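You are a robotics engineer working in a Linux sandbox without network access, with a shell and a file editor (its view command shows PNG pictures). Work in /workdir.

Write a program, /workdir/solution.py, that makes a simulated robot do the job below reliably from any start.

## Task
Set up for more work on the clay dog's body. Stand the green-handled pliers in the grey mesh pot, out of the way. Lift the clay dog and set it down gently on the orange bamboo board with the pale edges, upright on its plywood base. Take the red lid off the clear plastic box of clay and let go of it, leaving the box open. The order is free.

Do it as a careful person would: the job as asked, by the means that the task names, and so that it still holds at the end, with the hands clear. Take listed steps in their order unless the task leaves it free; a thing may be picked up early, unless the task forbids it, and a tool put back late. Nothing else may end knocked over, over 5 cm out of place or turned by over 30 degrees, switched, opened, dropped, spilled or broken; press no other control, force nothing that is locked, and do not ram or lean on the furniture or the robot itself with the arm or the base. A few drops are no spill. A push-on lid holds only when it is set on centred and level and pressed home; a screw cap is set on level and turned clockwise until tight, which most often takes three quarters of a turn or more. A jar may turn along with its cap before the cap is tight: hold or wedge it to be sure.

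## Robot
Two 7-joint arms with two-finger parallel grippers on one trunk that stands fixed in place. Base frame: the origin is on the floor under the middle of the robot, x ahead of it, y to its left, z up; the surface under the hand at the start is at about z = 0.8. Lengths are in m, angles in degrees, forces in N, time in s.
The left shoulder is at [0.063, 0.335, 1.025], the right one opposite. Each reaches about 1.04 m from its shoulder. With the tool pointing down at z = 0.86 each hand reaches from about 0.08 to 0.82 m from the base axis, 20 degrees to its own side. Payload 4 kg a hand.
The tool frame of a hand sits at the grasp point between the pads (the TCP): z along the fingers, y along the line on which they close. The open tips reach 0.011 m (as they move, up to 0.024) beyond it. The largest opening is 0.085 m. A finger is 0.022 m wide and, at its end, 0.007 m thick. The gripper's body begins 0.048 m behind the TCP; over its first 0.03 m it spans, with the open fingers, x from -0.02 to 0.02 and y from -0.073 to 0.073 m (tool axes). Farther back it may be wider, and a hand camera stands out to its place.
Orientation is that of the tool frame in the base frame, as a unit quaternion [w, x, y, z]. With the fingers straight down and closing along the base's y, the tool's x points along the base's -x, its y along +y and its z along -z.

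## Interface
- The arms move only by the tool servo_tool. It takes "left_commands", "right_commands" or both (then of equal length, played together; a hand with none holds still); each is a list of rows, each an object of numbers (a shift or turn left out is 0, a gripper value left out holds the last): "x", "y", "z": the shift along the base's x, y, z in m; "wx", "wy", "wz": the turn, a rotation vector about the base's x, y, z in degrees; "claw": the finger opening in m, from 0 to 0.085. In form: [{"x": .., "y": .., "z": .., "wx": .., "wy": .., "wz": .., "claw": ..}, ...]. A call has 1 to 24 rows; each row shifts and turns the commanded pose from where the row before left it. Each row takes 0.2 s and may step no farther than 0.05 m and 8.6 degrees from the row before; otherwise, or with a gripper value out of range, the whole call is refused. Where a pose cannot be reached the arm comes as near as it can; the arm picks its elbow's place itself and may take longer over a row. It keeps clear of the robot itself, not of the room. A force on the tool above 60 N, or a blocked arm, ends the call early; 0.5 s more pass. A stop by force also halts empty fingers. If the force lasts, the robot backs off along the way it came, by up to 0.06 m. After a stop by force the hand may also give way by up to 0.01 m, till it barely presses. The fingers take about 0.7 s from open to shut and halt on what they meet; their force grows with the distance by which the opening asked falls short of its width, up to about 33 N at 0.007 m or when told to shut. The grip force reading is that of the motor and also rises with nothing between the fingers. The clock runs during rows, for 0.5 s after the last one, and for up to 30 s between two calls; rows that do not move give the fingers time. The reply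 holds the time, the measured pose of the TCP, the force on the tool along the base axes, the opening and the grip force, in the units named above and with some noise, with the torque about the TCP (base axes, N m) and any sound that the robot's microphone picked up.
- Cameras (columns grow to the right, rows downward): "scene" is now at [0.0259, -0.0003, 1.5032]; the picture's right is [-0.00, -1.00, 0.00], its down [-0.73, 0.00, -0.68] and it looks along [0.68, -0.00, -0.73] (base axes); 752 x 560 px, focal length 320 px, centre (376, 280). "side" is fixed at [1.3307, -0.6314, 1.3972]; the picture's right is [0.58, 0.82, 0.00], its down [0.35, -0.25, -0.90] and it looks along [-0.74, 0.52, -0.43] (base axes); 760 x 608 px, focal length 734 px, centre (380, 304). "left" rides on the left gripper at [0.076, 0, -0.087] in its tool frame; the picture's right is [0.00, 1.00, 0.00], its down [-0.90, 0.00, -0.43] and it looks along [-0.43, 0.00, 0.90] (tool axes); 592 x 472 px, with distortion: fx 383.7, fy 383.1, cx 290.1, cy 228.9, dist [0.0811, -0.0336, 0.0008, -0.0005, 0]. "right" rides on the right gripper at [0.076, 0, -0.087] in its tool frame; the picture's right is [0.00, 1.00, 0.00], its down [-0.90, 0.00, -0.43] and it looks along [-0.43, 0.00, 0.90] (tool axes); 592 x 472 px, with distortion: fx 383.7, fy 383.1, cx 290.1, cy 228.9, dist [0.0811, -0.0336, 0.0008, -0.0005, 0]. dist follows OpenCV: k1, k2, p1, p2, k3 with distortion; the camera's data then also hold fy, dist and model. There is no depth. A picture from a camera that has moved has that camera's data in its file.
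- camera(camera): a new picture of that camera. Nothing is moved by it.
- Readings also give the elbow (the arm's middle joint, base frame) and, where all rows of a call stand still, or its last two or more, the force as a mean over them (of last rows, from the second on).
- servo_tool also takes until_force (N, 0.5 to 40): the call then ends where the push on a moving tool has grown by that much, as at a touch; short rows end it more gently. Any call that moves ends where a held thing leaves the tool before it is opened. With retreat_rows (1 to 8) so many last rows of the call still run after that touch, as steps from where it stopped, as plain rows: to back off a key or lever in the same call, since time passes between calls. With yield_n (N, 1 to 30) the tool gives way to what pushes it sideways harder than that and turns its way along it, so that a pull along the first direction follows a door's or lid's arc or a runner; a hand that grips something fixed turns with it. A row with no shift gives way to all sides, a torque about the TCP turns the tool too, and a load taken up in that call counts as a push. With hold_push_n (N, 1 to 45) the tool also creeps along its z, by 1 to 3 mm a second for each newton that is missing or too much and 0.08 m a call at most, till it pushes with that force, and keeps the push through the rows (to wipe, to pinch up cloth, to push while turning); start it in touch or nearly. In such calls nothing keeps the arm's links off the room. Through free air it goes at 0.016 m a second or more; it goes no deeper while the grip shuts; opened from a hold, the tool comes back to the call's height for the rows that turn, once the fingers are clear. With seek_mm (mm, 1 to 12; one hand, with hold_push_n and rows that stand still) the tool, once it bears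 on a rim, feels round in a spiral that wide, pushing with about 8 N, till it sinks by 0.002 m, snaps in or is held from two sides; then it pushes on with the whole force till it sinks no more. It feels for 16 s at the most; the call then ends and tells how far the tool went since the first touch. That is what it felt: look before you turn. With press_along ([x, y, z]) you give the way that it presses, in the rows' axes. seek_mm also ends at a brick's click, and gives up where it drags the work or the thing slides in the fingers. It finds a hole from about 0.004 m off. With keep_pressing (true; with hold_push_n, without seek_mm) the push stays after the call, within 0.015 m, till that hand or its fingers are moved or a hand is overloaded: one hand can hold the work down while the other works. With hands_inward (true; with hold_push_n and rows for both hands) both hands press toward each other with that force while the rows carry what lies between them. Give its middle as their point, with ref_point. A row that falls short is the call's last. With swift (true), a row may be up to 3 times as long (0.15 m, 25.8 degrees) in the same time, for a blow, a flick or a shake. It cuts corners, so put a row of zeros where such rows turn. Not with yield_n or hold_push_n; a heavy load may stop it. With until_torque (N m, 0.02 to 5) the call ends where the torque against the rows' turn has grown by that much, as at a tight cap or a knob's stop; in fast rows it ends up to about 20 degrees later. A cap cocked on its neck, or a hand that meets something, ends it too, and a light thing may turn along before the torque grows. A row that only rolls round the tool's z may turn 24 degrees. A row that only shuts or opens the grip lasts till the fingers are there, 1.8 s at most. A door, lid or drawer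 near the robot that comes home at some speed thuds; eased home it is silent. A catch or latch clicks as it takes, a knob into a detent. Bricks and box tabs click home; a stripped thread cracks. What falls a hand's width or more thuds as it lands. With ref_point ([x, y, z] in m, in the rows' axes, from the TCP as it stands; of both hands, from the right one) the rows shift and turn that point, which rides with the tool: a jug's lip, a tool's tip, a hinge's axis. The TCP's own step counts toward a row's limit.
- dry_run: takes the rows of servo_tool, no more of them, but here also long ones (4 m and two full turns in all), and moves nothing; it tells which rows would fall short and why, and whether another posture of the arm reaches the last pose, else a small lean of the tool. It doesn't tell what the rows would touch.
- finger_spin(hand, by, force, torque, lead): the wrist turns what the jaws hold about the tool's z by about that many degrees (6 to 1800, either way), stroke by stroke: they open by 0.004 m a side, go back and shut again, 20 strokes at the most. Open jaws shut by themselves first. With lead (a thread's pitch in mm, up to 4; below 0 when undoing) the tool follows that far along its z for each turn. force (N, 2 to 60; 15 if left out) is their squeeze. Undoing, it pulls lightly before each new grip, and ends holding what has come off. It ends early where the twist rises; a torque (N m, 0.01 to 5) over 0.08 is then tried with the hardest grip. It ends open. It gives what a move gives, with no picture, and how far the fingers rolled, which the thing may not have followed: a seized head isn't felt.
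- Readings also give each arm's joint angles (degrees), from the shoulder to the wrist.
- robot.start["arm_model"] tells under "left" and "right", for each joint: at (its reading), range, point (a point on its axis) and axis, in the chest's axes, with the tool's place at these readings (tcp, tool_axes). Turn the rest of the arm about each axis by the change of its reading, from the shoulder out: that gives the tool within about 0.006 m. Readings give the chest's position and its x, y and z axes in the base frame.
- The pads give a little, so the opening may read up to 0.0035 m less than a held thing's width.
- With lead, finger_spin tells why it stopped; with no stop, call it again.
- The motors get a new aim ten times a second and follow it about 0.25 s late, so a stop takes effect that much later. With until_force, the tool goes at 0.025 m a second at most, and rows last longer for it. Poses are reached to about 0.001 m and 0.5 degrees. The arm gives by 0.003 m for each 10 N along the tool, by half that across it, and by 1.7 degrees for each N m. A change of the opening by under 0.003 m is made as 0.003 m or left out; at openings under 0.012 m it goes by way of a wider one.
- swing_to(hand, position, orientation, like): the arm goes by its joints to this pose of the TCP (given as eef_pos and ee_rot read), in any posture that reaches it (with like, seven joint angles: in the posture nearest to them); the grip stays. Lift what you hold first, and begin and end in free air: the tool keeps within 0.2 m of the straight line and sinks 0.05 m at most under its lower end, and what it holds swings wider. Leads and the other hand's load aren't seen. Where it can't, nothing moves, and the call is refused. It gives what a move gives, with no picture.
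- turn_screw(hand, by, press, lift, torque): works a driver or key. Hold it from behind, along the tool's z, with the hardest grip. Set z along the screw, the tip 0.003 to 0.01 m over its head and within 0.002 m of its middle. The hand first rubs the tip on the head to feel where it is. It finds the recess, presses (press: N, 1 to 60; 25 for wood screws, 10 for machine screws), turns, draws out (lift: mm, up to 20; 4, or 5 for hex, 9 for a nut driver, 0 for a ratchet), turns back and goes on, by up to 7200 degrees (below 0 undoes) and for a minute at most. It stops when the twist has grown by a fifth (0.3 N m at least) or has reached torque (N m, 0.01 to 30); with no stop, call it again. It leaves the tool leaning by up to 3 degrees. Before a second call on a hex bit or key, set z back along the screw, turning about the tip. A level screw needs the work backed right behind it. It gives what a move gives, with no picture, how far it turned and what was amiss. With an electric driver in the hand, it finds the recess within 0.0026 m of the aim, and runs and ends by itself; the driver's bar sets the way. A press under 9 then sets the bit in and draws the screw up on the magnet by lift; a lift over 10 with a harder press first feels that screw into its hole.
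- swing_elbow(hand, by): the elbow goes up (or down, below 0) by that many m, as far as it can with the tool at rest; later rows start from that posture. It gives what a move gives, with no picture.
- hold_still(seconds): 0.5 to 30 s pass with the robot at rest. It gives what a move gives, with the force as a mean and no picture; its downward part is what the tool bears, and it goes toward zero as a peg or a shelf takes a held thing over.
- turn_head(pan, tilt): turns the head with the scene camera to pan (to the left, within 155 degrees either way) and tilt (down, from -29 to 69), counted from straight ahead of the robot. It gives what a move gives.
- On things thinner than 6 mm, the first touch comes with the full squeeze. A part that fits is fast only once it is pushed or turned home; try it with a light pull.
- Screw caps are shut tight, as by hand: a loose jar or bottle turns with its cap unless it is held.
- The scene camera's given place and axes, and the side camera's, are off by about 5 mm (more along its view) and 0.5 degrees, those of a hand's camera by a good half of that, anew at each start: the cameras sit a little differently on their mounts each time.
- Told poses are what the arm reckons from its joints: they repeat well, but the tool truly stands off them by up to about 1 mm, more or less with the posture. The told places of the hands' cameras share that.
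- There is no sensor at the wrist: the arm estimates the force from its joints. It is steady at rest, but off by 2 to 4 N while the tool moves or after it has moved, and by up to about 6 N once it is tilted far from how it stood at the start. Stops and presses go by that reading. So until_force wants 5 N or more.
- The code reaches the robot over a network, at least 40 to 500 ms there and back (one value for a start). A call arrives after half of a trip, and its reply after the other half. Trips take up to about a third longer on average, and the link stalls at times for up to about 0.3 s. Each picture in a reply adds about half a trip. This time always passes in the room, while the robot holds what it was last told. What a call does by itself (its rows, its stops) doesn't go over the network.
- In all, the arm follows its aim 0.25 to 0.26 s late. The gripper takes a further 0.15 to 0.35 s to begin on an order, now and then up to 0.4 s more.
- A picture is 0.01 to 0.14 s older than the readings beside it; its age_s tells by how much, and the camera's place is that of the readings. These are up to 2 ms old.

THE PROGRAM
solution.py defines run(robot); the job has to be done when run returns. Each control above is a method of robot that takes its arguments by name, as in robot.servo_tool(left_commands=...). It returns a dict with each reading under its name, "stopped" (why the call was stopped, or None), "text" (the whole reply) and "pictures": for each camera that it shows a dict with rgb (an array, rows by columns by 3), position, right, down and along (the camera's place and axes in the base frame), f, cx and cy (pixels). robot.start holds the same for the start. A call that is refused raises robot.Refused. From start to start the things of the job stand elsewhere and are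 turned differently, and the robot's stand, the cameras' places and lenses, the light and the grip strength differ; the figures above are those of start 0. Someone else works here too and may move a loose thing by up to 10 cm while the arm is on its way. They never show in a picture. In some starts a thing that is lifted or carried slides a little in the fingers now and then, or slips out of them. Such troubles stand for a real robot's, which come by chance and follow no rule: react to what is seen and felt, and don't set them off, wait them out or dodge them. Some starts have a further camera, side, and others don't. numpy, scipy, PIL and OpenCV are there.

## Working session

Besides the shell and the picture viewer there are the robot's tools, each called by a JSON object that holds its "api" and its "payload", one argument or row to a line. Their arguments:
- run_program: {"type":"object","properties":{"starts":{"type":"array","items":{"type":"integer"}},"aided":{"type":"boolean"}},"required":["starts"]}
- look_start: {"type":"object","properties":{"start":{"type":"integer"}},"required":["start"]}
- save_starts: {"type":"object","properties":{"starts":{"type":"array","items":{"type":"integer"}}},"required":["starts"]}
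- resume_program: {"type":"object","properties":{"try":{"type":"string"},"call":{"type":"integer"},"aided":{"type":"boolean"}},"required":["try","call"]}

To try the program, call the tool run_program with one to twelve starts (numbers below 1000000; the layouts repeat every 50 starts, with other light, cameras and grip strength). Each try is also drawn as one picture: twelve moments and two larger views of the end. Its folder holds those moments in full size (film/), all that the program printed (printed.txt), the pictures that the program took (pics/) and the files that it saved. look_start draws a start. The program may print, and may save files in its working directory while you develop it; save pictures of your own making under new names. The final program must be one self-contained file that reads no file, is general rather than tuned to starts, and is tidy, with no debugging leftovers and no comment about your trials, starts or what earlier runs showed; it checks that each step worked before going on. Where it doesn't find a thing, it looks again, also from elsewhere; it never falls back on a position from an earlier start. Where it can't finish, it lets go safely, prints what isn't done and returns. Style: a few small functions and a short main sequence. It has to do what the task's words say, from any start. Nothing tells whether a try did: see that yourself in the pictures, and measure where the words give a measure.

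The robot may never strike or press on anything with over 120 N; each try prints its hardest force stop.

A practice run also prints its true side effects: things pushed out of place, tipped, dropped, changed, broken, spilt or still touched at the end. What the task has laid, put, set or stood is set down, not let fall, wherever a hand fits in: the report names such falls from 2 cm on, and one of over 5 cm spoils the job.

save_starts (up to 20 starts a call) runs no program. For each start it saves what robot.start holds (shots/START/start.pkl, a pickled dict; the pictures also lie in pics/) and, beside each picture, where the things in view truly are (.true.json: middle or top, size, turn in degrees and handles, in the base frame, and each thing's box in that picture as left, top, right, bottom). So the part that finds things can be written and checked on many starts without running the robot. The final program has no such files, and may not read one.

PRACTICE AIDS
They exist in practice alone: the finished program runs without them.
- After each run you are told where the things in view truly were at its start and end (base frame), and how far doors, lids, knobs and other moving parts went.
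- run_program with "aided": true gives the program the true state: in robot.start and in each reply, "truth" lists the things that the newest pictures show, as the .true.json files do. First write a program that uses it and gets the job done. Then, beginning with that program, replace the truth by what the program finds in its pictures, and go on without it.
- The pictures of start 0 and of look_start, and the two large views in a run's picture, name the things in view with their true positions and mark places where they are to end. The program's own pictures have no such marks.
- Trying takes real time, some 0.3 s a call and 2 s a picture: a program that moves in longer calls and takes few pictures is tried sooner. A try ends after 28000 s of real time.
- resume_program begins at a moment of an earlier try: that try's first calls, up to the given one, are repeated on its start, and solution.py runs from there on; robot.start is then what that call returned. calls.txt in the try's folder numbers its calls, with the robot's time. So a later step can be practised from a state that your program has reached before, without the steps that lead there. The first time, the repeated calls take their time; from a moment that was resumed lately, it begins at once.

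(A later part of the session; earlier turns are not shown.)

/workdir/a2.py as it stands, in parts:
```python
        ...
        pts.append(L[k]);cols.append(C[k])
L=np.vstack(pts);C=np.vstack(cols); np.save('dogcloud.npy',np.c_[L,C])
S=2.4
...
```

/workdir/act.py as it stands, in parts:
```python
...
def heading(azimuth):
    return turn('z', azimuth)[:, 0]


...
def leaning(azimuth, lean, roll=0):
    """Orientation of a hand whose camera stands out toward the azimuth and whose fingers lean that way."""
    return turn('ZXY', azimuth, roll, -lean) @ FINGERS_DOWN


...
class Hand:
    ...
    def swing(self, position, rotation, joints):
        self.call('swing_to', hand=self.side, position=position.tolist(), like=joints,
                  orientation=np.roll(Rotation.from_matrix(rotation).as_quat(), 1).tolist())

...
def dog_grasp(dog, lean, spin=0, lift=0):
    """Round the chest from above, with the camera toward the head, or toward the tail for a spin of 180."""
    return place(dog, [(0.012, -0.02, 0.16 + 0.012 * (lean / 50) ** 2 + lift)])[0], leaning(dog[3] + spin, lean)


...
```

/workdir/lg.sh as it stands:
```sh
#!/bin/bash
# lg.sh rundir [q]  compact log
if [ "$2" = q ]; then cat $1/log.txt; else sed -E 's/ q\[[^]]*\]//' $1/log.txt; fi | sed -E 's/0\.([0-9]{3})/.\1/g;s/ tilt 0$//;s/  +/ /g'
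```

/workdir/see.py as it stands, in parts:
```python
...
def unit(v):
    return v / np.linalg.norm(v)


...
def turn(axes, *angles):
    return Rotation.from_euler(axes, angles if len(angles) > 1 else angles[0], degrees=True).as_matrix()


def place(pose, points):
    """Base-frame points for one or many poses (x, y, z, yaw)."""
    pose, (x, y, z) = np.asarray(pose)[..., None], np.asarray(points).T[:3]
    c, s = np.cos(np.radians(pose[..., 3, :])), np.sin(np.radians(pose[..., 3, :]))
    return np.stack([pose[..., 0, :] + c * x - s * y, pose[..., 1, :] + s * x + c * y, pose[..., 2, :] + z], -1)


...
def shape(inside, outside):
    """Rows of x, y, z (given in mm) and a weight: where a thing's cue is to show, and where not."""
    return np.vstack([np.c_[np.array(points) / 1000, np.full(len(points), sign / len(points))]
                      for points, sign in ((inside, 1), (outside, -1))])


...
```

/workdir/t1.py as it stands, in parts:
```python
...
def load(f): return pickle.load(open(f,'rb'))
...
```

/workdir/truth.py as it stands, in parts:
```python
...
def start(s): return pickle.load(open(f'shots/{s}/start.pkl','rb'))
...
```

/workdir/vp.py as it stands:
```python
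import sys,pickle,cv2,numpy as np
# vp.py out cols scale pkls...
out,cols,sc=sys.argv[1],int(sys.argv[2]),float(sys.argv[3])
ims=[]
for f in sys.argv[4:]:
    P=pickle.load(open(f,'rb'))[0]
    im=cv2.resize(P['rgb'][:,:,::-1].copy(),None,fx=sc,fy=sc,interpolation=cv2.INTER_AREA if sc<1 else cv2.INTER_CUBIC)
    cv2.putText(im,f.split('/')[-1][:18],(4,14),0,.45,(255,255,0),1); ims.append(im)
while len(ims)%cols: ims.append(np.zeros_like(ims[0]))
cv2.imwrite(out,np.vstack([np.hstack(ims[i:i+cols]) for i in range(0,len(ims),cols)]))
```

```bash
cd /workdir && for s in 9 7; do echo == $s; ./lg.sh runs/017_start$s q | awk '/^hold_box/{f=1} f' | cut -c1-150 | head -24; done
```

```text
== 9
hold_box #170 t292 R [.380 -.149 1.200] F[4 0 2] w.0851 q[8 -21 -18 106 -1 54 -7] 
hold_box swing #171 t298 R [.452 .071 1.088] F[6 1 -0] w.0851 q[72 26 -5 106 -95 -69 51] 
hold_box #172 t300 R [.421 .071 .898] F[5 1 -0] w.0851 q[77 49 -4 114 -86 -71 18] 
 SEE #173 lid [.518 .067 .868] -0 score 0.83 err [-2.1 -2.7 0.0] -0.3
hold_box #174 t304 R [.416 .067 .838] F[5 0 -0] w.0851 q[78 57 -3 114 -84 -72 10] 
 SEE #175 lid [.548 .068 .868] 1 score 0.66 err [27.7 -1.9 0.0] 0.6
let_go #177 t306 R [.372 .067 .855] F[6 0 -1] w.0851 q[83 55 -6 115 -89 -74 11] 
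park #178 t308 R [.372 .068 1.121] F[5 -0 -0] w.0851 q[80 21 -9 106 -103 -79 55] 
park swing #179 t317 R [.370 -.470 1.270] F[3 2 0] w.0851 q[-3 -13 18 81 1 86 7] 
aim #180 t320 L [.469 .101 1.183] F[2 -2 0] w.0851 q[2 1 -27 88 -0 61 1] 
 SEE #181 lid [.522 .070 .868] -0 score 0.90 err [2.4 0.4 0.0] -0.3
aim #182 t321 L [.477 .098 1.132] F[1 -2 1] w.0851 q[3 3 -27 96 1 52 1] 
 SEE #183 lid [.523 .071 .868] -0 score 0.93 err [2.7 1.2 0.0] -0.3
park #184 t324 L [.370 .470 1.271] F[-0 -2 0] w.0851 q[-21 -11 6 80 -4 87 12] 
hold_box #185 t328 R [.380 -.151 1.200] F[2 -0 1] w.0851 q[9 -20 -17 106 -2 54 -6] 
hold_box swing #186 t335 R [.452 .071 1.088] F[6 -0 -2] w.0851 q[73 26 -4 106 -96 -68 52] 
hold_box #187 t337 R [.421 .071 .898] F[4 1 0] w.0851 q[78 49 -3 114 -86 -70 18] 
 SEE #188 lid [.517 .069 .868] 1 score 0.81 err [-2.7 -1.2 0.0] 0.9
hold_box #189 t341 R [.416 .068 .839] F[6 2 -0] w.0851 q[79 57 -2 114 -82 -70 9] 
 SEE #190 lid [.547 .068 .868] 0 score 0.63 err [27.1 -2.3 0.0] 0.2
let_go #192 t343 R [.371 .067 .855] F[6 1 0] w.0851 q[84 54 -4 116 -88 -73 10] 
park #193 t345 R [.371 .068 1.120] F[6 0 -2] w.0851 q[81 21 -8 107 -102 -78 54] 
park swing #194 t354 R [.370 -.470 1.270] F[2 1 -2] w.0851 q[-3 -13 18 81 1 86 7] 
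aim #195 t357 L [.470 .101 1.184] F[1 -1 1] w.0851 q[2 1 -27 88 -0 61 1] 
== 7
hold_box #125 t218 R [.381 -.151 1.200] F[2 -1 0] w.0853 q[9 -20 -17 106 -2 54 -6] 
hold_box swing #126 t227 R [.349 .018 1.087] F[3 1 1] w.0853 q[63 23 -35 118 -99 -89 42] 
hold_box #127 t229 R [.319 .019 .899] F[3 1 1] w.0853 q[74 52 -30 124 -93 -93 7] 
 SEE #128 lid [.419 .021 .868] -0 score 0.86 err [-1.4 0.5 0.0] -0.0
hold_box #129 t232 R [.318 .021 .838] F[2 1 -0] w.0853 q[76 61 -27 122 -90 -93 -1] 
 SEE #130 lid [.447 .018 .868] 1 score 0.64 err [27.0 -1.8 0.0] 0.6
let_go #132 t234 R [.299 .021 .846] F[3 0 0] w.0853 q[78 60 -28 122 -92 -94 -1] ERR 28 0
park #133 t235 R [.299 .021 .878] F[2 1 -0] w.0853 q[81 53 -24 124 -96 -90 4] ERR 242 0
park swing #134 t245 R [.370 -.470 1.271] F[1 1 -1] w.0853 q[-5 -12 17 80 0 87 8] 
aim #135 t249 L [.374 .060 1.183] F[2 1 -0] w.0853 q[-6 -9 -37 95 -11 63 12] 
 SEE #136 lid [.553 .038 .868] -17 score 0.98 err [2.7 -2.1 0.0] 0.9
aim #137 t251 L [.509 .065 1.133] F[2 0 1] w.0853 q[-2 10 -39 89 11 53 -8] 
 SEE #138 lid [.553 .038 .868] -18 score 1.00 err [2.5 -1.9 0.0] 0.2
park #139 t255 L [.370 .470 1.269] F[2 1 -2] w.0853 q[-32 -11 -1 80 -7 87 15] 
hold_box #140 t258 R [.380 -.150 1.200] F[1 -1 1] w.0853 q[8 -21 -18 106 -2 54 -7] 
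hold_box swing #141 t266 R [.484 .060 1.088] F[3 1 -0] w.0853 q[58 37 -24 89 -97 -91 55] 
hold_box #142 t268 R [.457 .069 .899] F[2 0 0] w.0853 q[64 56 -20 95 -94 -89 30] 
 SEE #143 lid [.549 .039 .868] -19 score 0.85 err [-1.4 -1.4 0.0] -0.9
hold_box #144 t271 R [.454 .072 .839] F[2 0 1] w.0853 q[65 64 -20 92 -93 -89 25] 
 SEE #145 lid [.575 .031 .868] -19 score 0.61 err [24.7 -8.7 0.0] -0.7
let_go #147 t273 R [.410 .086 .855] F[3 1 -1] w.0853 q[69 63 -21 91 -97 -92 25] 
park #148 t276 R [.410 .087 1.119] F[2 -1 0] w.0853 q[67 37 -26 83 -102 -101 57] 
park swing #149 t287 R [.370 -.470 1.270] F[2 1 -0] w.0853 q[-4 -12 18 80 0 86 8] 
aim #150 t290 L [.501 .071 1.185] F[0 1 1] w.0853 q[-4 9 -41 81 8 62 -5] 
```

```bash
cd /workdir
python3 vp.py view/a.png 3 0.7 runs/017_start9/{173,175}_*.pkl runs/017_start7/130_*.pkl; for s in 9; do ./lg.sh runs/017_start$s | awk '/^hold_box/{f=1} !f' | grep -v "^aim\|^park" | cut -c1-100 | tail -42; done
```

```text
see_dog #107 t191 L [.466 -.182 1.310] F[2 -2 0] w.0851 
 SEE #108 dog [.554 -.209 .800] 320 score 0.96 err [1.8 -1.5 0.0] 0.9
see_dog #111 t194 L [.502 -.195 1.194] F[1 -2 0] w.0851 
 SEE #112 dog [.550 -.210 .800] 316 score 0.85 err [-1.6 -1.9 0.0] -3.2
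 plan_board ('[.912 .102 .866 -5.106]', 48)
take_dog #113 t197 L [.539 -.226 1.101] F[-0 -1 -1] w.0851 
take_dog #114 t203 L [.539 -.228 .971] F[2 -2 -1] w.0851 
take_dog #116 t204 L [.545 -.233 .971] F[2 -1 0] w.0851 
 CHEST 1.00
take_dog GRIP True #118 t206 L [.545 -.233 .971] F[4 0 2] w.0518 
take_dog #119 t209 L [.544 -.234 1.000] F[1 -0 -7] w.0518 
carry_dog #120 t210 L [.545 -.232 1.064] F[-0 -0 -7] w.0518 
carry_dog #121 t213 L [.743 -.118 1.066] F[2 -2 -9] w.0518 
carry_dog #122 t217 L [.924 .081 1.078] F[1 -2 -1] w.0000 e tool; the commanded pose is now the meas
let_go #124 t221 L [.863 .087 1.127] F[-0 -1 -0] w.0851 
move_dog #125 t223 L [.833 .089 1.233] F[-1 -1 -0] w.0851 
see_dog #128 t225 L [.741 .092 1.332] F[1 -2 0] w.0851 
 SEE #129 dog [.912 .094 .866] 346 score 0.90 err [-2.4 -0.0 1.0] 0.9
see_dog #132 t230 L [.801 .093 1.237] F[0 -1 -1] w.0851 
 SEE #133 dog [.914 .095 .866] 345 score 0.84 err [-0.2 1.3 1.0] -0.1
 SEE #135 board [.944 .104 .866] 19 score 0.40 err [2.8 -0.2 0.0] -0.5
 SEE #137 board [1.025 .133 .866] 20 score 0.35 err [83.5 28.5 0.0] -0.3
 plan_board ('[.998 .133 .866 -8.328]', 52)
take_dog #138 t237 L [.913 .077 1.167] F[1 -0 -1] w.0851 
take_dog #139 t243 L [.911 .073 1.041] F[-0 -2 -0] w.0851 
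take_dog #141 t244 L [.919 .071 1.041] F[1 -1 0] w.0851 
 CHEST 1.00
take_dog GRIP True #143 t247 L [.919 .071 1.042] F[1 0 2] w.0509 
take_dog #144 t249 L [.921 .071 1.042] F[1 0 -8] w.0506 ERR 27 2
carry_dog #145 t250 L [.923 .073 1.042] F[1 -1 -6] w.0506 locked; the commanded pose is now the meas
carry_dog #146 t252 L [.973 .097 1.042] F[0 -3 -3] w.0506 ERR 45 3
carry_dog #147 t254 L [.973 .098 1.042] F[1 -3 0] w.0506 TOUCH 
let_go #149 t258 L [.911 .109 1.092] F[1 -0 -1] w.0851 
move_dog #150 t260 L [.881 .114 1.194] F[1 -0 -0] w.0851 
see_dog #153 t264 L [.790 .108 1.297] F[0 -1 0] w.0851 
 SEE #154 dog [.966 .118 .866] 346 score 0.94 err [-0.4 0.2 1.0] 0.5
see_dog #157 t269 L [.856 .116 1.200] F[1 -2 2] w.0851 
 SEE #158 dog [.965 .116 .866] 347 score 0.81 err [-0.8 -1.8 1.0] 1.5
 SEE #160 board [.957 .109 .866] 16 score 0.39 err [3.1 -0.6 0.0] -0.1
 SEE #162 board [.957 .110 .866] 16 score 0.43 err [3.4 0.0 0.0] 0.4
 SEE #166 lid [.523 .070 .868] -0 score 0.82 err [3.1 -0.3 0.0] -0.1
 SEE #168 lid [.522 .071 .868] -0 score 0.94 err [2.4 0.8 0.0] -0.3
```

View /workdir/view/a.png

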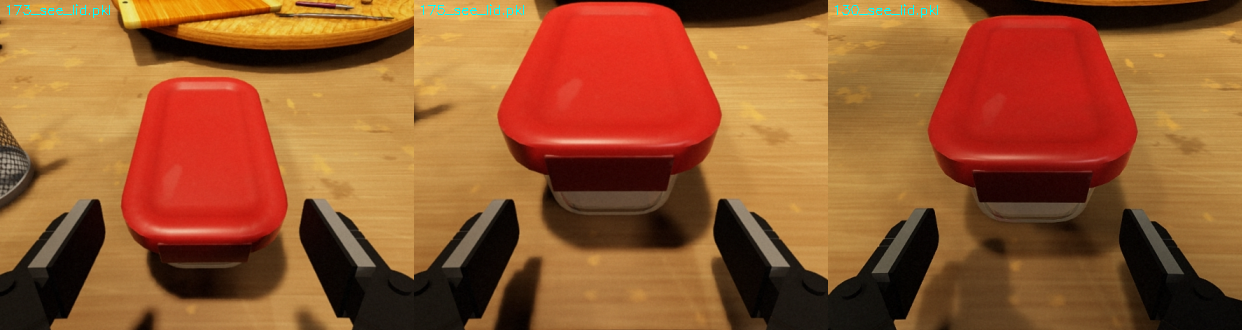

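```bash
cd /workdir && cat > t10.py <<'EOF'
import numpy as np,cv2
C=np.load('dogcloud.npy'); print(C.shape,C.min(0),C.max(0))
C=C[:,:3]*(1000 if C[:,2].max()<1 else 1)
ims=[]
for x in (-60,-30,-10,12,30,50):
    m=abs(C[:,0]-x)<5; im=np.full((450,300,3),255,np.uint8)
    for z in range(100,250,10): cv2.line(im,(0,(250-z)*3),(300,(250-z)*3),(220,220,220),1); cv2.putText(im,str(z),(0,(250-z)*3),0,.35,(0,0,200),1)
    for y,z in C[m,1:]: cv2.circle(im,(int((y+70)*3),int((250-z)*3)),1,(0,0,0),-1)
    cv2.putText(im,'x=%d'%x,(120,15),0,.5,(255,0,0),1); ims.append(im)
side=np.full((800,1800,3),255,np.uint8)
for x,y,z in C[::2]: 
    if 0<z<260: cv2.circle(side,(int((x+150)*3),int((260-z)*3)),1,tuple(int(c) for c in cv2.applyColorMap(np.uint8([[np.clip((y+70)*2,0,255)]]),cv2.COLORMAP_TURBO)[0,0]),-1)
import pickle,glob
f=sorted(glob.glob('runs/010_start0/dogside1_a.pkl')+glob.glob('runs/010_start11/dogside2_a.pkl'))
P=pickle.load(open(f[0],'rb'))[0]; im=cv2.resize(P['rgb'][:,:,::-1],None,fx=1.5,fy=1.5); side[:im.shape[0],900:900+im.shape[1]]=im
cv2.imwrite('view/a.png',np.vstack([np.hstack(ims),side]))
EOF
python3 t10.py
```

```text
(385649, 6) [-0.13499439 -0.07998454  0.00800018  0.          0.          0.        ] [1.34995150e-01 7.99989164e-02 2.54967161e-01 2.55000000e+02
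 2.43000000e+02 1.63000000e+02]
```

View /workdir/view/a.png

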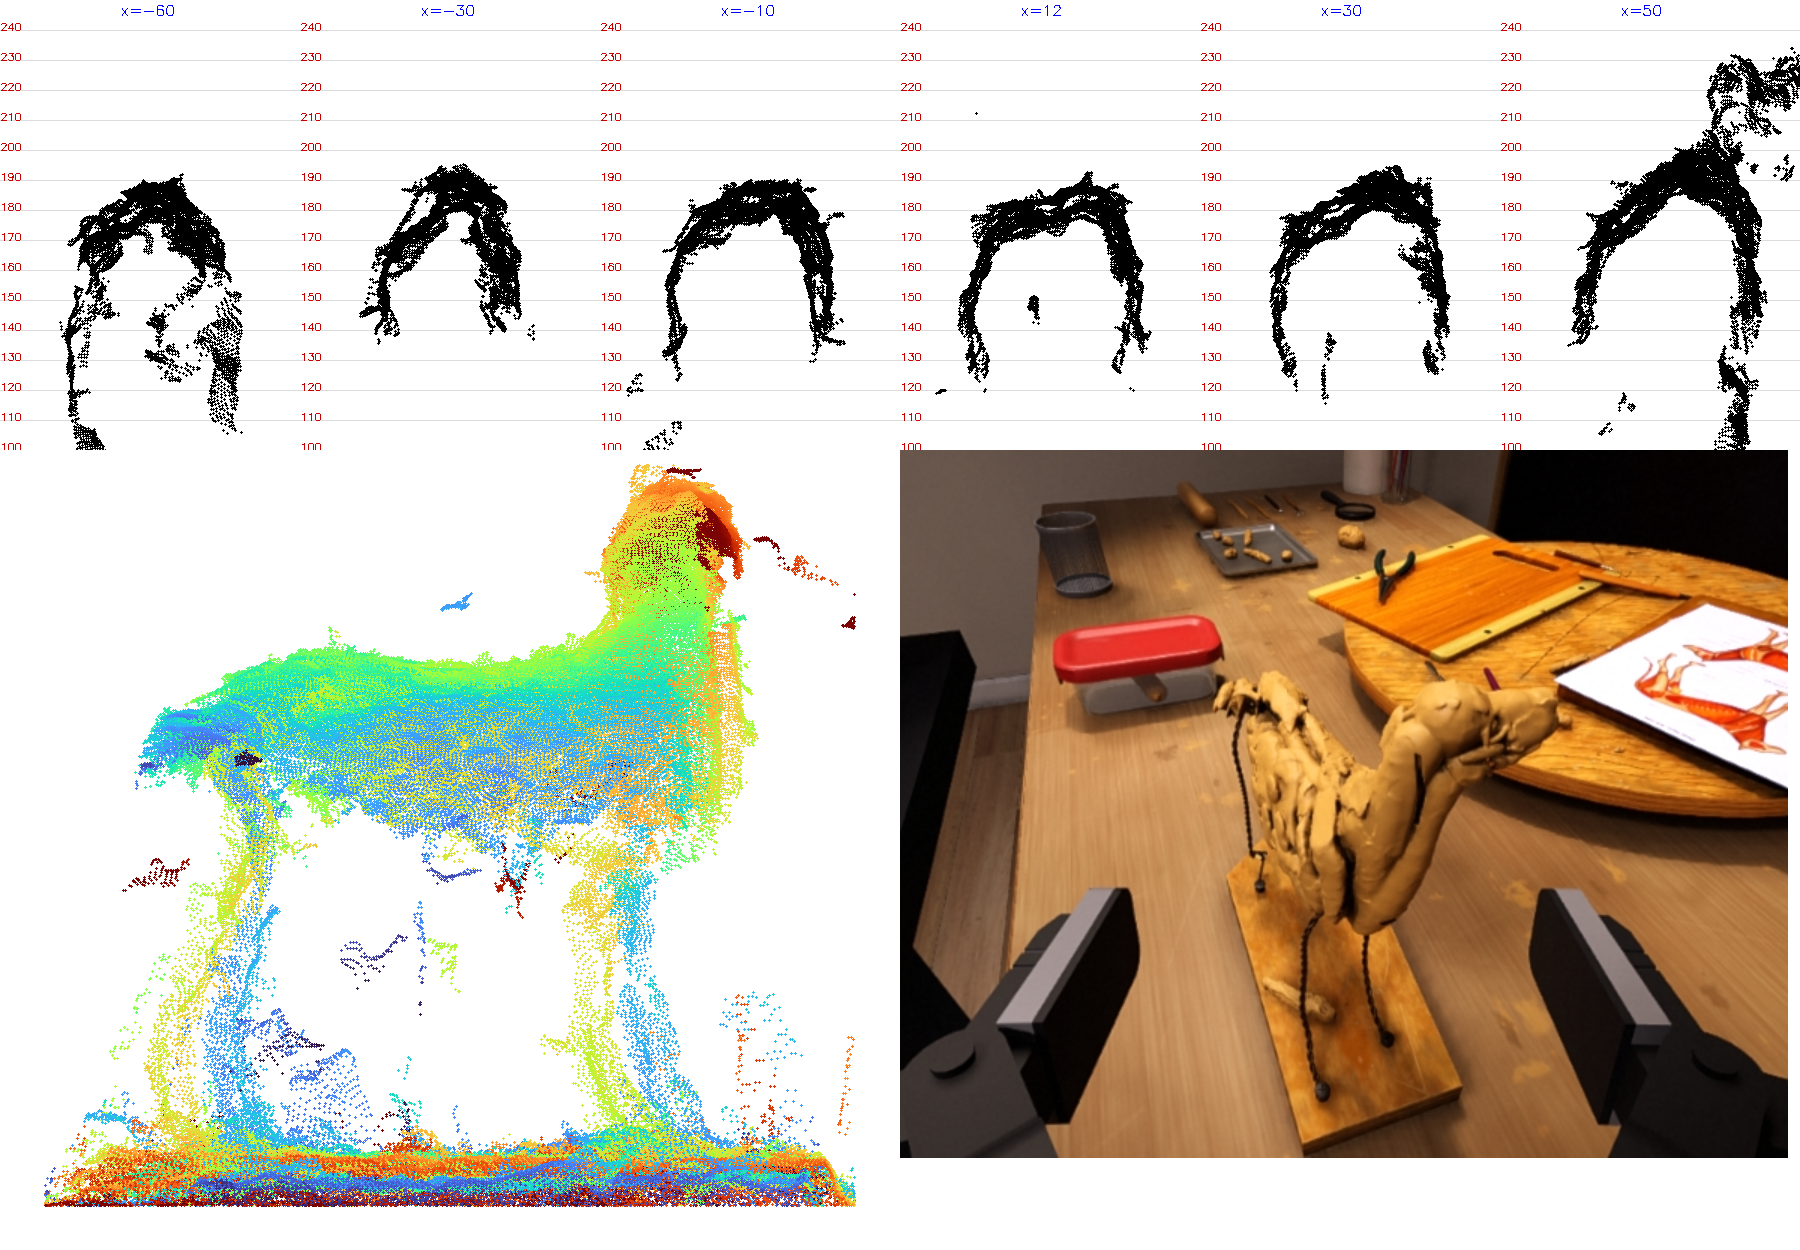

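```bash
cd /workdir && for s in 3 7; do echo == $s; grep -i -B1 "dog" runs/015_start$s/log.txt | grep -v "^--" | sed -E 's/ q\[[^]]*\]//' | cut -c1-130 | tail -22; done; ./lg.sh runs/017_start7 | grep "GRIP\|carry\|CHEST\|plan" | cut -c1-100;  ./lg.sh runs/017_start6 | grep "GRIP\|carry\|CHEST\|plan" | cut -c1-100
```

```text
== 3
  CHANGED clay strip [ 0.447 -0.26   0.839  0.   ] [ 0.448 -0.26   0.824  0.   ]
    clay dog model [0.439, -0.2, 0.923] -133.0 tilt 0 in hand [-28.0, -19.0, 37.0]
t103.5 right [ 0.3949 -0.1893  1.1765] err [-0.2  0.2 -0.4] 0.3 F [0.4, 1.6, -1.1] M [-0.31, -0.17, 0.0] w 0.0853 g 0.2 q [24, 2, 
    clay dog model [0.439, -0.2, 0.923] -133.0 tilt 0 in hand [-70.0, -20.0, 247.0]
t120.5 left [ 0.3855 -0.1776  1.1613] err [ 0.3 -0.4  0. ] 0.3 F [0.4, 1.8, -0.5] M [0.0, -0.22, 0.0] w 0.0847 g 0.1 q [63, 11, -3
    clay dog model [0.439, -0.2, 0.923] -133.0 tilt 0 in hand [-141.0, -19.0, 200.0]
t122.2 left [ 0.3843 -0.1764  1.0305] err [-0.9  0.8 -0.8] 0.4 F [-1.5, 0.9, -0.6] M [0.04, -0.51, 0.17] w 0.0847 g 0.1 q [76, 18,
    clay dog model [0.439, -0.2, 0.923] -133.0 tilt 0 [0.8, 1.046]
t123.4 left [ 0.3857 -0.1773  1.0322] err [ 0.5 -0.1  0.9] 0.2 F [-2.0, -0.1, -1.6] M [0.01, -0.66, 0.21] w 0.0847 g 0.2 q [75, 18
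    clay dog model [0.439, -0.2, 0.923] -133.0 tilt 0 [0.8, 1.046]
t130.1 left [ 0.4342 -0.2229  0.9713]  F [1.3, 1.0, -0.2] M [0.05, -0.22, 0.25] w 0.0519 g 43.0 q [75, 31, 19, 102, 59, 6, -77]  
    clay dog model [0.439, -0.201, 0.923] -134.0 tilt 0 in hand [-43.0, -19.0, 24.0]
  CHANGED clay strip [ 0.447 -0.261  0.823  0.   ] [ 0.448 -0.26   0.842  0.   ]
    clay dog model [0.439, -0.201, 0.942] -135.0 tilt 2 in hand [-43.0, -20.0, 24.0]
  CHANGED clay strip [ 0.448 -0.26   0.842  0.   ] [0.843 0.059 0.902 0.   ]
    clay dog model [0.798, 0.101, 1.002] -97.0 tilt 2 in hand [-44.0, -21.0, 24.0]
  CHANGED clay strip [0.843 0.059 0.902 0.   ] [0.834 0.061 0.893 0.   ]
    clay dog model [0.796, 0.101, 0.996] -97.0 tilt 3 in hand [-44.0, -21.0, 22.0]
t148.3 left [0.7178 0.0875 1.2229] err [ 0.3  0.7 -0. ] 0.3 F [-0.9, 2.0, -0.1] M [0.06, -0.27, 0.06] w 0.0853 g 0.0 q [23, 24, -8
    clay dog model [0.79, 0.091, 0.994] -98.0 tilt 6 in hand [-123.0, -10.0, 206.0]
    long-nosed pliers [0.74, 0.16, 0.871] -124.0 tilt 2 [0.861, 0.88]
    clay dog model [0.79, 0.091, 0.994] -98.0 tilt 6 [0.864, 1.124]
== 7
  CHANGED clay strip [ 0.449 -0.31   0.84   0.   ] [ 0.448 -0.309  0.823  0.   ]
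    clay dog model [0.439, -0.249, 0.923] -133.0 tilt 0 in hand [-29.0, -20.0, 35.0]
t95.4 right [ 0.3954 -0.2379  1.1759] err [-0.2  0.4  0.4] 0.2 F [0.2, 1.0, -1.6] M [-0.16, -0.08, -0.06] w 0.0848 g 0.0 q [20, -3
    clay dog model [0.44, -0.249, 0.923] -133.0 tilt 0 in hand [-70.0, -19.0, 247.0]
t109.6 left [ 0.3857 -0.2259  1.1613] err [-0.5  0.3  0. ] 0.3 F [2.6, -0.4, 0.7] M [0.28, 0.44, -0.24] w 0.0853 g 0.0 q [65, 17, 
    clay dog model [0.44, -0.249, 0.923] -133.0 tilt 0 in hand [-139.0, -20.0, 201.0]
t111.8 left [ 0.3869 -0.2266  1.032 ] err [ 0.7 -0.4  0.7] 0.4 F [1.3, -0.7, 0.3] M [0.2, 0.27, -0.15] w 0.0853 g 0.1 q [75, 23, 9
    clay dog model [0.44, -0.249, 0.923] -133.0 tilt 0 [0.8, 1.046]
t113.4 left [ 0.386  -0.2255  1.0308] err [-0.2  0.7 -0.5] 0.3 F [1.5, -0.9, 0.9] M [0.26, 0.26, -0.16] w 0.0853 g 0.1 q [75, 23, 
    clay dog model [0.44, -0.249, 0.923] -133.0 tilt 0 [0.8, 1.046]
t119.5 left [ 0.4348 -0.2716  0.9706]  F [3.1, -1.2, 0.4] M [0.36, 0.16, -0.02] w 0.052 g 32.6 q [73, 35, 13, 93, 53, 11, -71]  
    clay dog model [0.439, -0.249, 0.923] -134.0 tilt 0 in hand [-44.0, -20.0, 22.0]
  CHANGED clay strip [ 0.447 -0.31   0.823  0.   ] [ 0.449 -0.309  0.844  0.   ]
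    clay dog model [0.44, -0.25, 0.944] -134.0 tilt 1 in hand [-43.0, -19.0, 23.0]
  CHANGED clay strip [ 0.449 -0.309  0.844  0.   ] [0.85  0.018 0.898 0.   ]
    clay dog model [0.801, 0.053, 0.997] -100.0 tilt 6 in hand [-52.0, -22.0, 32.0]
t130.4 left [0.8079 0.0294 1.0571] err [-1.  -0.4 40.2] 0.4 F [1.7, 0.4, -0.5] M [0.2, 0.26, -0.17] w 0.0476 g 32.2 q [30, 42, 2, 
    clay dog model [0.8, 0.053, 0.997] -100.0 tilt 6 in hand [-52.0, -22.0, 32.0]
  CHANGED clay strip [0.849 0.018 0.898 0.   ] [0.851 0.013 0.894 0.   ]
    clay dog model [0.806, 0.043, 0.996] -101.0 tilt 8 in hand [-124.0, -12.0, 223.0]
    long-nosed pliers [0.832, 0.067, 0.871] -75.0 tilt 3 [0.86, 0.881]
    clay dog model [0.806, 0.043, 0.996] -101.0 tilt 8 [0.864, 1.128]
 plan_pliers (-1, 0, 0, -6)
take_pliers GRIP True #26 t40 L [.760 .167 .887] F[2 -1 0] w.0125 
 CHEST 0.89
take_dog GRIP True #71 t126 R [.485 -.463 .963] F[-0 -1 0] w.0533 
carry_dog #73 t131 R [.474 -.250 .991] F[0 -0 -9] w.0533 
carry_dog #74 t135 R [.449 -.273 .992] F[-1 1 -9] w.0533 
carry_dog #75 t136 R [.447 -.275 .990] F[1 1 -10] w.0533 
carry_dog #76 t138 R [.448 -.275 .979] F[1 1 -10] w.0525 TOUCH 
carry_dog #77 t139 R [.447 -.274 .968] F[1 1 -8] w.0525 TOUCH 
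carry_dog #78 t140 R [.447 -.274 .968] F[1 1 -7] w.0525 TOUCH 
 plan_board ('[.812 .050 .866 -1.076]', 40)
 CHEST 0.89
take_dog GRIP True #97 t172 L [.442 -.273 .968] F[0 2 0] w.0528 
carry_dog #99 t175 L [.442 -.273 1.061] F[1 0 -8] w.0520 
carry_dog #100 t179 L [.644 -.171 1.062] F[3 -0 -8] w.0512 
carry_dog #101 t182 L [.823 .028 1.061] F[0 -0 -9] w.0512 
carry_dog #102 t184 L [.824 .029 1.040] F[4 0 -6] w.0512 TOUCH 
carry_dog #103 t185 L [.823 .029 1.040] F[3 1 -4] w.0512 TOUCH 
 plan_pliers (-1, 0, 0, -16)
take_pliers GRIP True #27 t57 L [.812 .166 .886] F[-1 -1 3] w.0129 
 CHEST 1.00
take_dog GRIP True #73 t161 R [.460 -.395 .965] F[1 2 3] w.0528 
carry_dog #75 t166 R [.480 -.261 .990] F[-3 0 -9] w.0525 
carry_dog #76 t168 R [.496 -.273 .992] F[-0 2 -8] w.0525 
carry_dog #77 t169 R [.496 -.273 .991] F[-1 2 -9] w.0525 
carry_dog #78 t172 R [.496 -.273 .965] F[-2 3 -6] w.0525 TOUCH 
carry_dog #79 t173 R [.496 -.273 .965] F[-2 3 -6] w.0525 TOUCH 
 plan_board ('[.861 .050 .866 -4.987]', 44)
 CHEST 1.00
take_dog GRIP True #97 t209 L [.498 -.274 .970] F[1 -1 -1] w.0521 
carry_dog #99 t213 L [.498 -.274 1.064] F[2 -2 -12] w.0521 
carry_dog #100 t216 L [.691 -.170 1.064] F[1 -4 -12] w.0521 
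carry_dog #101 t220 L [.873 .029 1.035] F[1 -3 -9] w.0521 locked; the commanded pose is now the meas
carry_dog #102 t222 L [.872 .029 1.035] F[2 -2 -7] w.0521 TOUCH 
```

```bash
cd /workdir && for s in 6 9 7; do grep -E "^(carry_dog|take_dog GRIP).* L " runs/017_start$s/log.txt | cut -c1-130; done; grep -n "" runs/017_start6/calls.txt | sed -n '100,103p' | cut -c1-300; python3 - <<'EOF'
import pickle
s=pickle.load(open('/workdir/shots/6/start.pkl','rb'))
m=s['arm_model']['left']
print({k:(v if k not in('joints',) else '') for k,v in m.items()} if isinstance(m,dict) else '')
for j in m['joints']: print(j)
EOF
```

```text
take_dog GRIP True #97 t209 L [0.498 -0.274 0.970] F[1 -1 -1] w0.0521 q[52 40 -10 81 46 23 -51] 
carry_dog #99 t213 L [0.498 -0.274 1.064] F[2 -2 -12] w0.0521 q[46 36 -22 72 42 37 -42]  
carry_dog #100 t216 L [0.691 -0.170 1.064] F[1 -4 -12] w0.0521 q[47 50 -6 42 40 59 -56]  
carry_dog #101 t220 L [0.873 0.029 1.035] F[1 -3 -9] w0.0521 q[22 58 -13 32 31 53 -30] locked; the commanded pose is now the measu
carry_dog #102 t222 L [0.872 0.029 1.035] F[2 -2 -7] w0.0521 q[22 57 -13 32 31 53 -31] TOUCH 
take_dog GRIP True #100 t181 L [0.546 -0.220 0.971] F[1 -0 0] w0.0518 q[52 37 0 89 45 10 -51] 
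take_dog GRIP True #118 t206 L [0.545 -0.233 0.971] F[4 0 2] w0.0518 q[52 38 1 88 34 8 -39] 
carry_dog #120 t210 L [0.545 -0.232 1.064] F[-0 -0 -7] w0.0518 q[44 32 -12 79 30 24 -30]  
carry_dog #121 t213 L [0.743 -0.118 1.066] F[2 -2 -9] w0.0518 q[46 48 8 49 30 47 -52]  
carry_dog #122 t217 L [0.924 0.081 1.078] F[1 -2 -1] w0.0000 q[19 58 -5 25 19 49 -21] e tool; the commanded pose is now the measur
take_dog GRIP True #143 t247 L [0.919 0.071 1.042] F[1 0 2] w0.0509 q[14 55 -10 42 15 32 -10] 
carry_dog #145 t250 L [0.923 0.073 1.042] F[1 -1 -6] w0.0506 q[14 56 -10 37 14 37 -8] locked; the commanded pose is now the measur
carry_dog #146 t252 L [0.973 0.097 1.042] F[0 -3 -3] w0.0506 q[15 71 -9 5 13 54 -6]  ERR 45 3
carry_dog #147 t254 L [0.973 0.098 1.042] F[1 -3 0] w0.0506 q[14 67 -9 14 14 47 -7] TOUCH 
take_dog GRIP True #97 t172 L [0.442 -0.273 0.968] F[0 2 0] w0.0528 q[55 38 -14 83 48 28 -55] 
carry_dog #99 t175 L [0.442 -0.273 1.061] F[1 0 -8] w0.0520 q[51 34 -22 73 39 42 -43]  
carry_dog #100 t179 L [0.644 -0.171 1.062] F[3 -0 -8] w0.0512 q[50 48 -6 43 39 66 -61]  
carry_dog #101 t182 L [0.823 0.028 1.061] F[0 -0 -9] w0.0512 q[24 51 -12 38 32 57 -37]  
carry_dog #102 t184 L [0.824 0.029 1.040] F[4 0 -6] w0.0512 q[23 51 -13 42 34 55 -39] TOUCH 
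carry_dog #103 t185 L [0.823 0.029 1.040] F[3 1 -4] w0.0512 q[23 51 -13 42 34 55 -39] TOUCH 
100:100 216.3 s servo_tool
101:101 220.3 s servo_tool
102:102 221.8 s servo_tool
103:103 224.7 s servo_tool
{'at': [-0.25, 18.72, -39.32, 74.07, 11.74, 91.18, 142.72], 'range': [[-175.0, 175.0], [-126.0, 126.0], [-175.0, 175.0], [2.0, 145.0], [-175.0, 175.0], [-117.0, 117.0], [-175.0, 175.0]], 'point': [[0.06, 0.33, -0.1284], [0.06, 0.3354, 0.0], [0.1275, 0.342, 0.1992], [0.1912, 0.3374, 0.3998], [0.3532, 0.2062, 0.4055], [0.4373, 0.1419, 0.4078], [0.4373, 0.1417, 0.2403]], 'axis': [[0.0, 0.0, -1.0], [-0.0044, 1.0, 0.0], [0.321, 0.0014, 0.9471], [0.5967, 0.7762, -0.2034], [0.7953, -0.6058, 0.0212], [0.606, 0.7955, 0.0001], [0.0006, -0.0003, -1.0]], 'slides': [False, False, False, False, False, False, False], 'tcp': [0.4374, 0.1416, 0.0983], 'tool_axes': [[-1.0, 0.0003, -0.0006], [0.0003, 1.0, -0.0003], [0.0006, -0.0003, -1.0]]}Traceback (most recent call last):
  File "<stdin>", line 5, in <module>
KeyError: 'joints'
```

```bash
cd /workdir
for s in 1 2 3 4 5 7; do echo == $s $(grep -m1 "bamboo" runs/015_start$s/log.txt | cut -c1-60); grep -A4 "^stretch" runs/015_start$s/log.txt | grep -v CHANGED | tail -4 | cut -c1-190; done; grep -n "class Kin" -A32 lib.py
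```

```text
== 1
stretch 0.6785806304760297
t127.3 left [0.8575 0.0296 1.0496] err [-0.9  1.  -1.5] 0.2 F [0.6, -0.9, -8.6] M [0.02, 0.26, 0.3] w 0.0522 g 32.6 q [26, 50, -2, 47, 27, 40, -35]  
    clay dog model [0.849, 0.05, 1.001] -95.0 tilt 1 in hand [-43.0, -19.0, 25.0]
t130.9 left [0.8567 0.0293 1.0367] err [-0.8 -0.3 27.1] 0.5 F [1.5, -1.4, -4.3] M [0.01, 0.23, 0.51] w 0.0522 g 32.5 q [26, 50, -1, 50, 27, 37, -37] stopped in row 14 (left hand): the force 
== 2
stretch 0.681559190549184
t129.6 left [0.9085 0.1289 1.0362] err [  0.1   0.3 -14.9] 0.7 F [-11.4, 1.5, 1.2] M [0.27, -1.46, 0.85] w 0.0519 g 36.6 q [13, 53, -8, 44, 23, 38, -22]  
    clay dog model [0.898, 0.149, 0.988] -97.0 tilt 0 in hand [-44.0, -19.0, 23.0]
t132.9 left [0.9077 0.1293 1.0358] err [-0.8  0.4 39.6] 0.7 F [-2.2, 0.5, -4.4] M [-0.07, -0.5, 0.19] w 0.0519 g 34.4 q [13, 52, -8, 45, 23, 36, -23] stopped in row 12 (left hand): the force
== 3
stretch 0.6171517856321261
t139.7 left [0.8073 0.0789 1.0504] err [-1.1  0.3 -0.7] 0.2 F [0.4, 0.7, -8.3] M [0.1, -0.1, 0.04] w 0.0516 g 41.2 q [22, 39, -4, 68, 34, 30, -42]  
    clay dog model [0.798, 0.101, 1.002] -97.0 tilt 2 in hand [-44.0, -21.0, 24.0]
t142.2 left [0.8068 0.079  1.0431] err [-0.5  0.1 32.7] 0.3 F [0.9, -0.7, -5.2] M [0.3, -0.12, 0.01] w 0.0516 g 41.2 q [23, 40, -3, 69, 34, 29, -42] stopped in row 8 (left hand): the force o
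== 4
stretch 0.6760258584168927
t160.9 left [0.8567 0.0293 1.0512] err [-0.7  1.7  0.1] 0.3 F [1.0, 0.2, -8.7] M [0.02, 0.17, 0.04] w 0.0521 g 32.6 q [26, 50, 0, 47, 26, 40, -35]  
    clay dog model [0.847, 0.049, 1.003] -96.0 tilt 1 in hand [-44.0, -19.0, 24.0]
t164.6 left [0.8567 0.0285 1.0366] err [ 0.  -0.8 25.4] 0.3 F [0.7, -0.1, -6.8] M [-0.09, 0.17, 0.04] w 0.0521 g 32.5 q [26, 50, 0, 49, 26, 37, -36] stopped in row 10 (left hand): the force 
== 5
stretch 0.6617120232374295
t152.2 left [0.8591 0.0796 1.0503] err [ 0.7  1.  -0.8] 0.5 F [-1.7, 2.5, -9.0] M [0.05, -0.4, -0.24] w 0.0524 g 35.8 q [20, 47, -5, 53, 29, 36, -34]  
    clay dog model [0.85, 0.098, 1.002] -95.0 tilt 0 in hand [-43.0, -18.0, 25.0]
t156.0 left [0.8584 0.0791 1.0365] err [-0.7 -0.5 26.2] 0.4 F [-1.0, 1.8, -5.2] M [0.08, -0.54, -0.32] w 0.0524 g 35.5 q [20, 47, -4, 56, 29, 33, -36] stopped in row 13 (left hand): the forc
== 7 CHANGED bamboo board [ 8.38e-01 5.20e-02 8.60e-01 -6.90e
stretch 0.6355019259259086
t128.6 left [0.8089 0.0298 1.0569] err [0.5 1.2 5.8] 0.9 F [2.8, 0.2, 3.9] M [0.41, 0.35, -0.11] w 0.0481 g 25.2 q [29, 42, 2, 62, 30, 34, -42]  
59:class Kin:
60-    def __init__(s,start,h):
61-        m=start['arm_model'][h]; A=np.array(start['chest axes'],float).T; c=np.array(start['chest position'],float)
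62-        s.at=np.radians(m['at']); s.lim=np.radians(m['range']); s.pt=np.array(m['point'])@A.T+c
63-        s.ax=np.array([unit(a) for a in m['axis']])@A.T; s.tcp=A@np.array(m['tcp'])+c; s.R=A@np.array(m['tool_axes']).T
64-        u,_,v=np.linalg.svd(s.R); s.R=u@v
65-    def fk(s,q):
66-        R=np.eye(3); t=np.zeros(3); P=[]; A=[]
67-        for p,a,d in zip(s.pt,s.ax,q-s.at):
68-            P.append(R@p+t); A.append(R@a)
69-            Q=cv2.Rodrigues(a*d)[0]; t=t+R@(p-Q@p); R=R@Q
70-        return R@s.tcp+t,R@s.R,np.array(P),np.array(A)
71-    def ik(s,p,R,q,it=60,margin=np.radians(3)):
72-        q=np.array(q,float)
73-        for _ in range(it):
74-            p0,R0,P,A=s.fk(q); e=np.r_[p-p0,0.3*cv2.Rodrigues(R@R0.T)[0].ravel()]
75-            if np.linalg.norm(e)<3e-4: return q
76-            J=np.vstack([np.cross(A,p0-P).T,0.3*A.T])
77-            dq=J.T@np.linalg.solve(J@J.T+1e-4*np.eye(6),e)
78-            stuck=((q<=s.lim[:,0]+margin)&(dq<0))|((q>=s.lim[:,1]-margin)&(dq>0))
79-            if stuck.any():
80-                J[:,stuck]=0; dq=J.T@np.linalg.solve(J@J.T+1e-4*np.eye(6),e)
81-            q=np.clip(q+dq*min(1,0.4/np.abs(dq).max()),s.lim[:,0]+margin,s.lim[:,1]-margin)
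82-        return None
83-
84-def hand(az,tilt,spin=0):
85-    "fingers lean `tilt` from straight down toward azimuth az, camera on the far/upper side, then spun about the vertical"
86-    return rot([0,0,1],az)@rot([0,1,0],-tilt)@rot([0,0,1],180+spin)@DOWN
87-def posture(k,h,p,R,near=None,n=14):
88-    rng=np.random.default_rng(0); best=None
89-    for i in range(n):
90-        az=np.arctan2(p[1]-k.pt[1][1],p[0]-k.pt[1][0])
91-        q0=np.radians([0,35,0,80,0,50,-90 if i%2 else 0]); q0[0]=az*(1 if h=='right' else -1)
```

```bash
cd /workdir && cat > k3.py <<'EOF'
import pickle,numpy as np,lib
from t5 import *
S=pickle.load(open('shots/6/start.pkl','rb')); K=lib.Kin(S,'left')
def tau(q,load=1.02,off=0):
    p,R,P,A=K.fk(q); s,e,w=P[1],P[3],P[5]; u=unit(e-s); f=unit(w-e); t=R[:,2]
    B=[(1.164,s+.1*u,1),(1.164,s+.327*u,2),(.93,e+.076*f,3),(.678,e+.272*f,4),(.678,w+.045*t,5),(.5,w+.135*t,6),(1.1,w+.22*t,6),(load,p,6)]
    return np.array([sum(np.cross(c-P[j],[0,0,-9.81*m])@A[j] for m,c,l in B if l>=j) for j in range(7)])
def family(p,R,q):
    q=K.ik(p,R,np.radians(q)); out=[]
    if q is None: return out
    for sg in (1,-1):
        x=q.copy(); prev=None
        for i in range(150):
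            p0,R0,P,A=K.fk(x); J=np.vstack([np.cross(A,p0-P).T,.3*A.T]); n=np.linalg.svd(J)[2][-1]
            n=n*(np.sign(n@prev) if prev is not None else sg); prev=n
            x=K.ik(p,R,x+.05*n)
            if x is None: break
            out.append((sg*(i+1),x.copy()))
    return [x for _,x in sorted(out+[(0,q)],key=lambda a:a[0])]
if __name__=='__main__':
    for n,q in (('ok',[26,50,-2,47,27,40,-35]),('ok',[24,51,-12,38,32,57,-37]),('ok',[47,50,-6,42,40,59,-56]),('ok',[46,48,8,49,30,47,-52]),('sag',[13,53,-8,44,23,38,-22]),('sag',[22,58,-13,32,31,53,-30]),('sag',[14,55,-10,42,15,32,-10])):
        print(n,np.round(tau(np.radians(q)),1))
    b=np.array([.938,.052,.866,21])
    def show(name,p,R):
        F=family(p,R,[20,45,0,50,20,40,-30]); print(name,np.round(p,3),len(F))
        last=None
        for x in F:
            e=K.fk(x)[2][3]
            if e[2]>1.0 and (last is None or np.linalg.norm(e-last)>.09): last=e; print('   q',np.round(np.degrees(x)).astype(int),'elbow',np.round(e,2),'tau',np.round(tau(x)[1:6]).astype(int))
    g=np.r_[b[:3]+heading(21)*-.04+heading(85)*.011,-5]
    show('top48',*dog_grasp(g,48,lift=.025))
    for hd,tilt in ((45,10),(35,25)):
        g=np.r_[b[:3]+heading(21)*-.035+heading(hd+90)*.011,hd]
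        R=leaning(hd-90,90-tilt)@turn('z',90); show('side %d %d'%(hd,tilt),place(g,[(0,-.02,.175)])[0],R)
EOF
python3 k3.py
```

```text
ok [ 0.  36.3 -0.5 17.  -1.8  3.9 -0. ]
ok [ 0.  35.9  0.5 16.1 -2.1  3.4 -0. ]
ok [ 0.  35.2 -1.1 15.8 -3.2  2.5 -0. ]
ok [ 0.  34.8 -2.9 16.4 -2.7  3.  -0. ]
sag [ 0.  37.2  0.9 17.1 -1.1  4.4 -0. ]
sag [ 0.  37.9  0.7 16.3 -1.8  3.7 -0. ]
sag [ 0.  38.1  1.9 17.5 -0.4  5.  -0. ]
top48 [0.912 0.028 1.062] 301
   q [  23   78 -157   18  174   75  -24] elbow [0.45 0.18 1.12] tau [ 40   0 -14  -2   4]
   q [ 19  66 -49  17  68  59 -31] elbow [0.43 0.21 1.2 ] tau [39  2 11 -2  4]
   q [ 32  65  59  20 -44  57 -12] elbow [0.39 0.13 1.2 ] tau [39 -5 10 -1  5]
   q [  30   77  153   20 -137   73  -14] elbow [0.42 0.14 1.12] tau [ 40  -4 -13  -1   5]
side 45 10 [0.912 0.033 1.041] 301
   q [-15  76 -72  57 181  -7 -21] elbow [0.45 0.44 1.13] tau [35 15  7  1 -2]
   q [ -8  66 -41  57  99 -20  35] elbow [0.44 0.39 1.2 ] tau [36 11 13  2  4]
   q [  5  60  -6  58  75 -37  33] elbow [0.42 0.31 1.24] tau [38  5 16  3  3]
   q [ 19  61  29  59  56 -52  23] elbow [0.41 0.21 1.23] tau [38 -2 15  5  2]
   q [ 29  69  61  59  38 -65   9] elbow [0.41 0.14 1.17] tau [38 -7  9  6  1]
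   q [ 33  81  89  60  20 -72  -7] elbow [0.41 0.11 1.08] tau [ 37 -10   2   6  -1]
side 35 25 [0.91  0.032 1.041] 301
   q [ -4  70 -49  30 172 -43 -28] elbow [0.45 0.36 1.17] tau [38 10 12  3 -3]
   q [  8  65  11  32 107 -54 -12] elbow [0.44 0.28 1.2 ] tau [39  3 16  5 -1]
   q [ 20  72  69  33  56 -71 -15] elbow [0.44 0.2  1.15] tau [40 -3  7  5 -2]
   q [ 19  84 122  33   8 -79 -30] elbow [0.46 0.21 1.06] tau [40 -3 -8  5 -3]
   q [  9  91 174  32 -39 -73 -47] elbow [0.48 0.28 1.01] tau [ 40   3 -15   4  -4]
```

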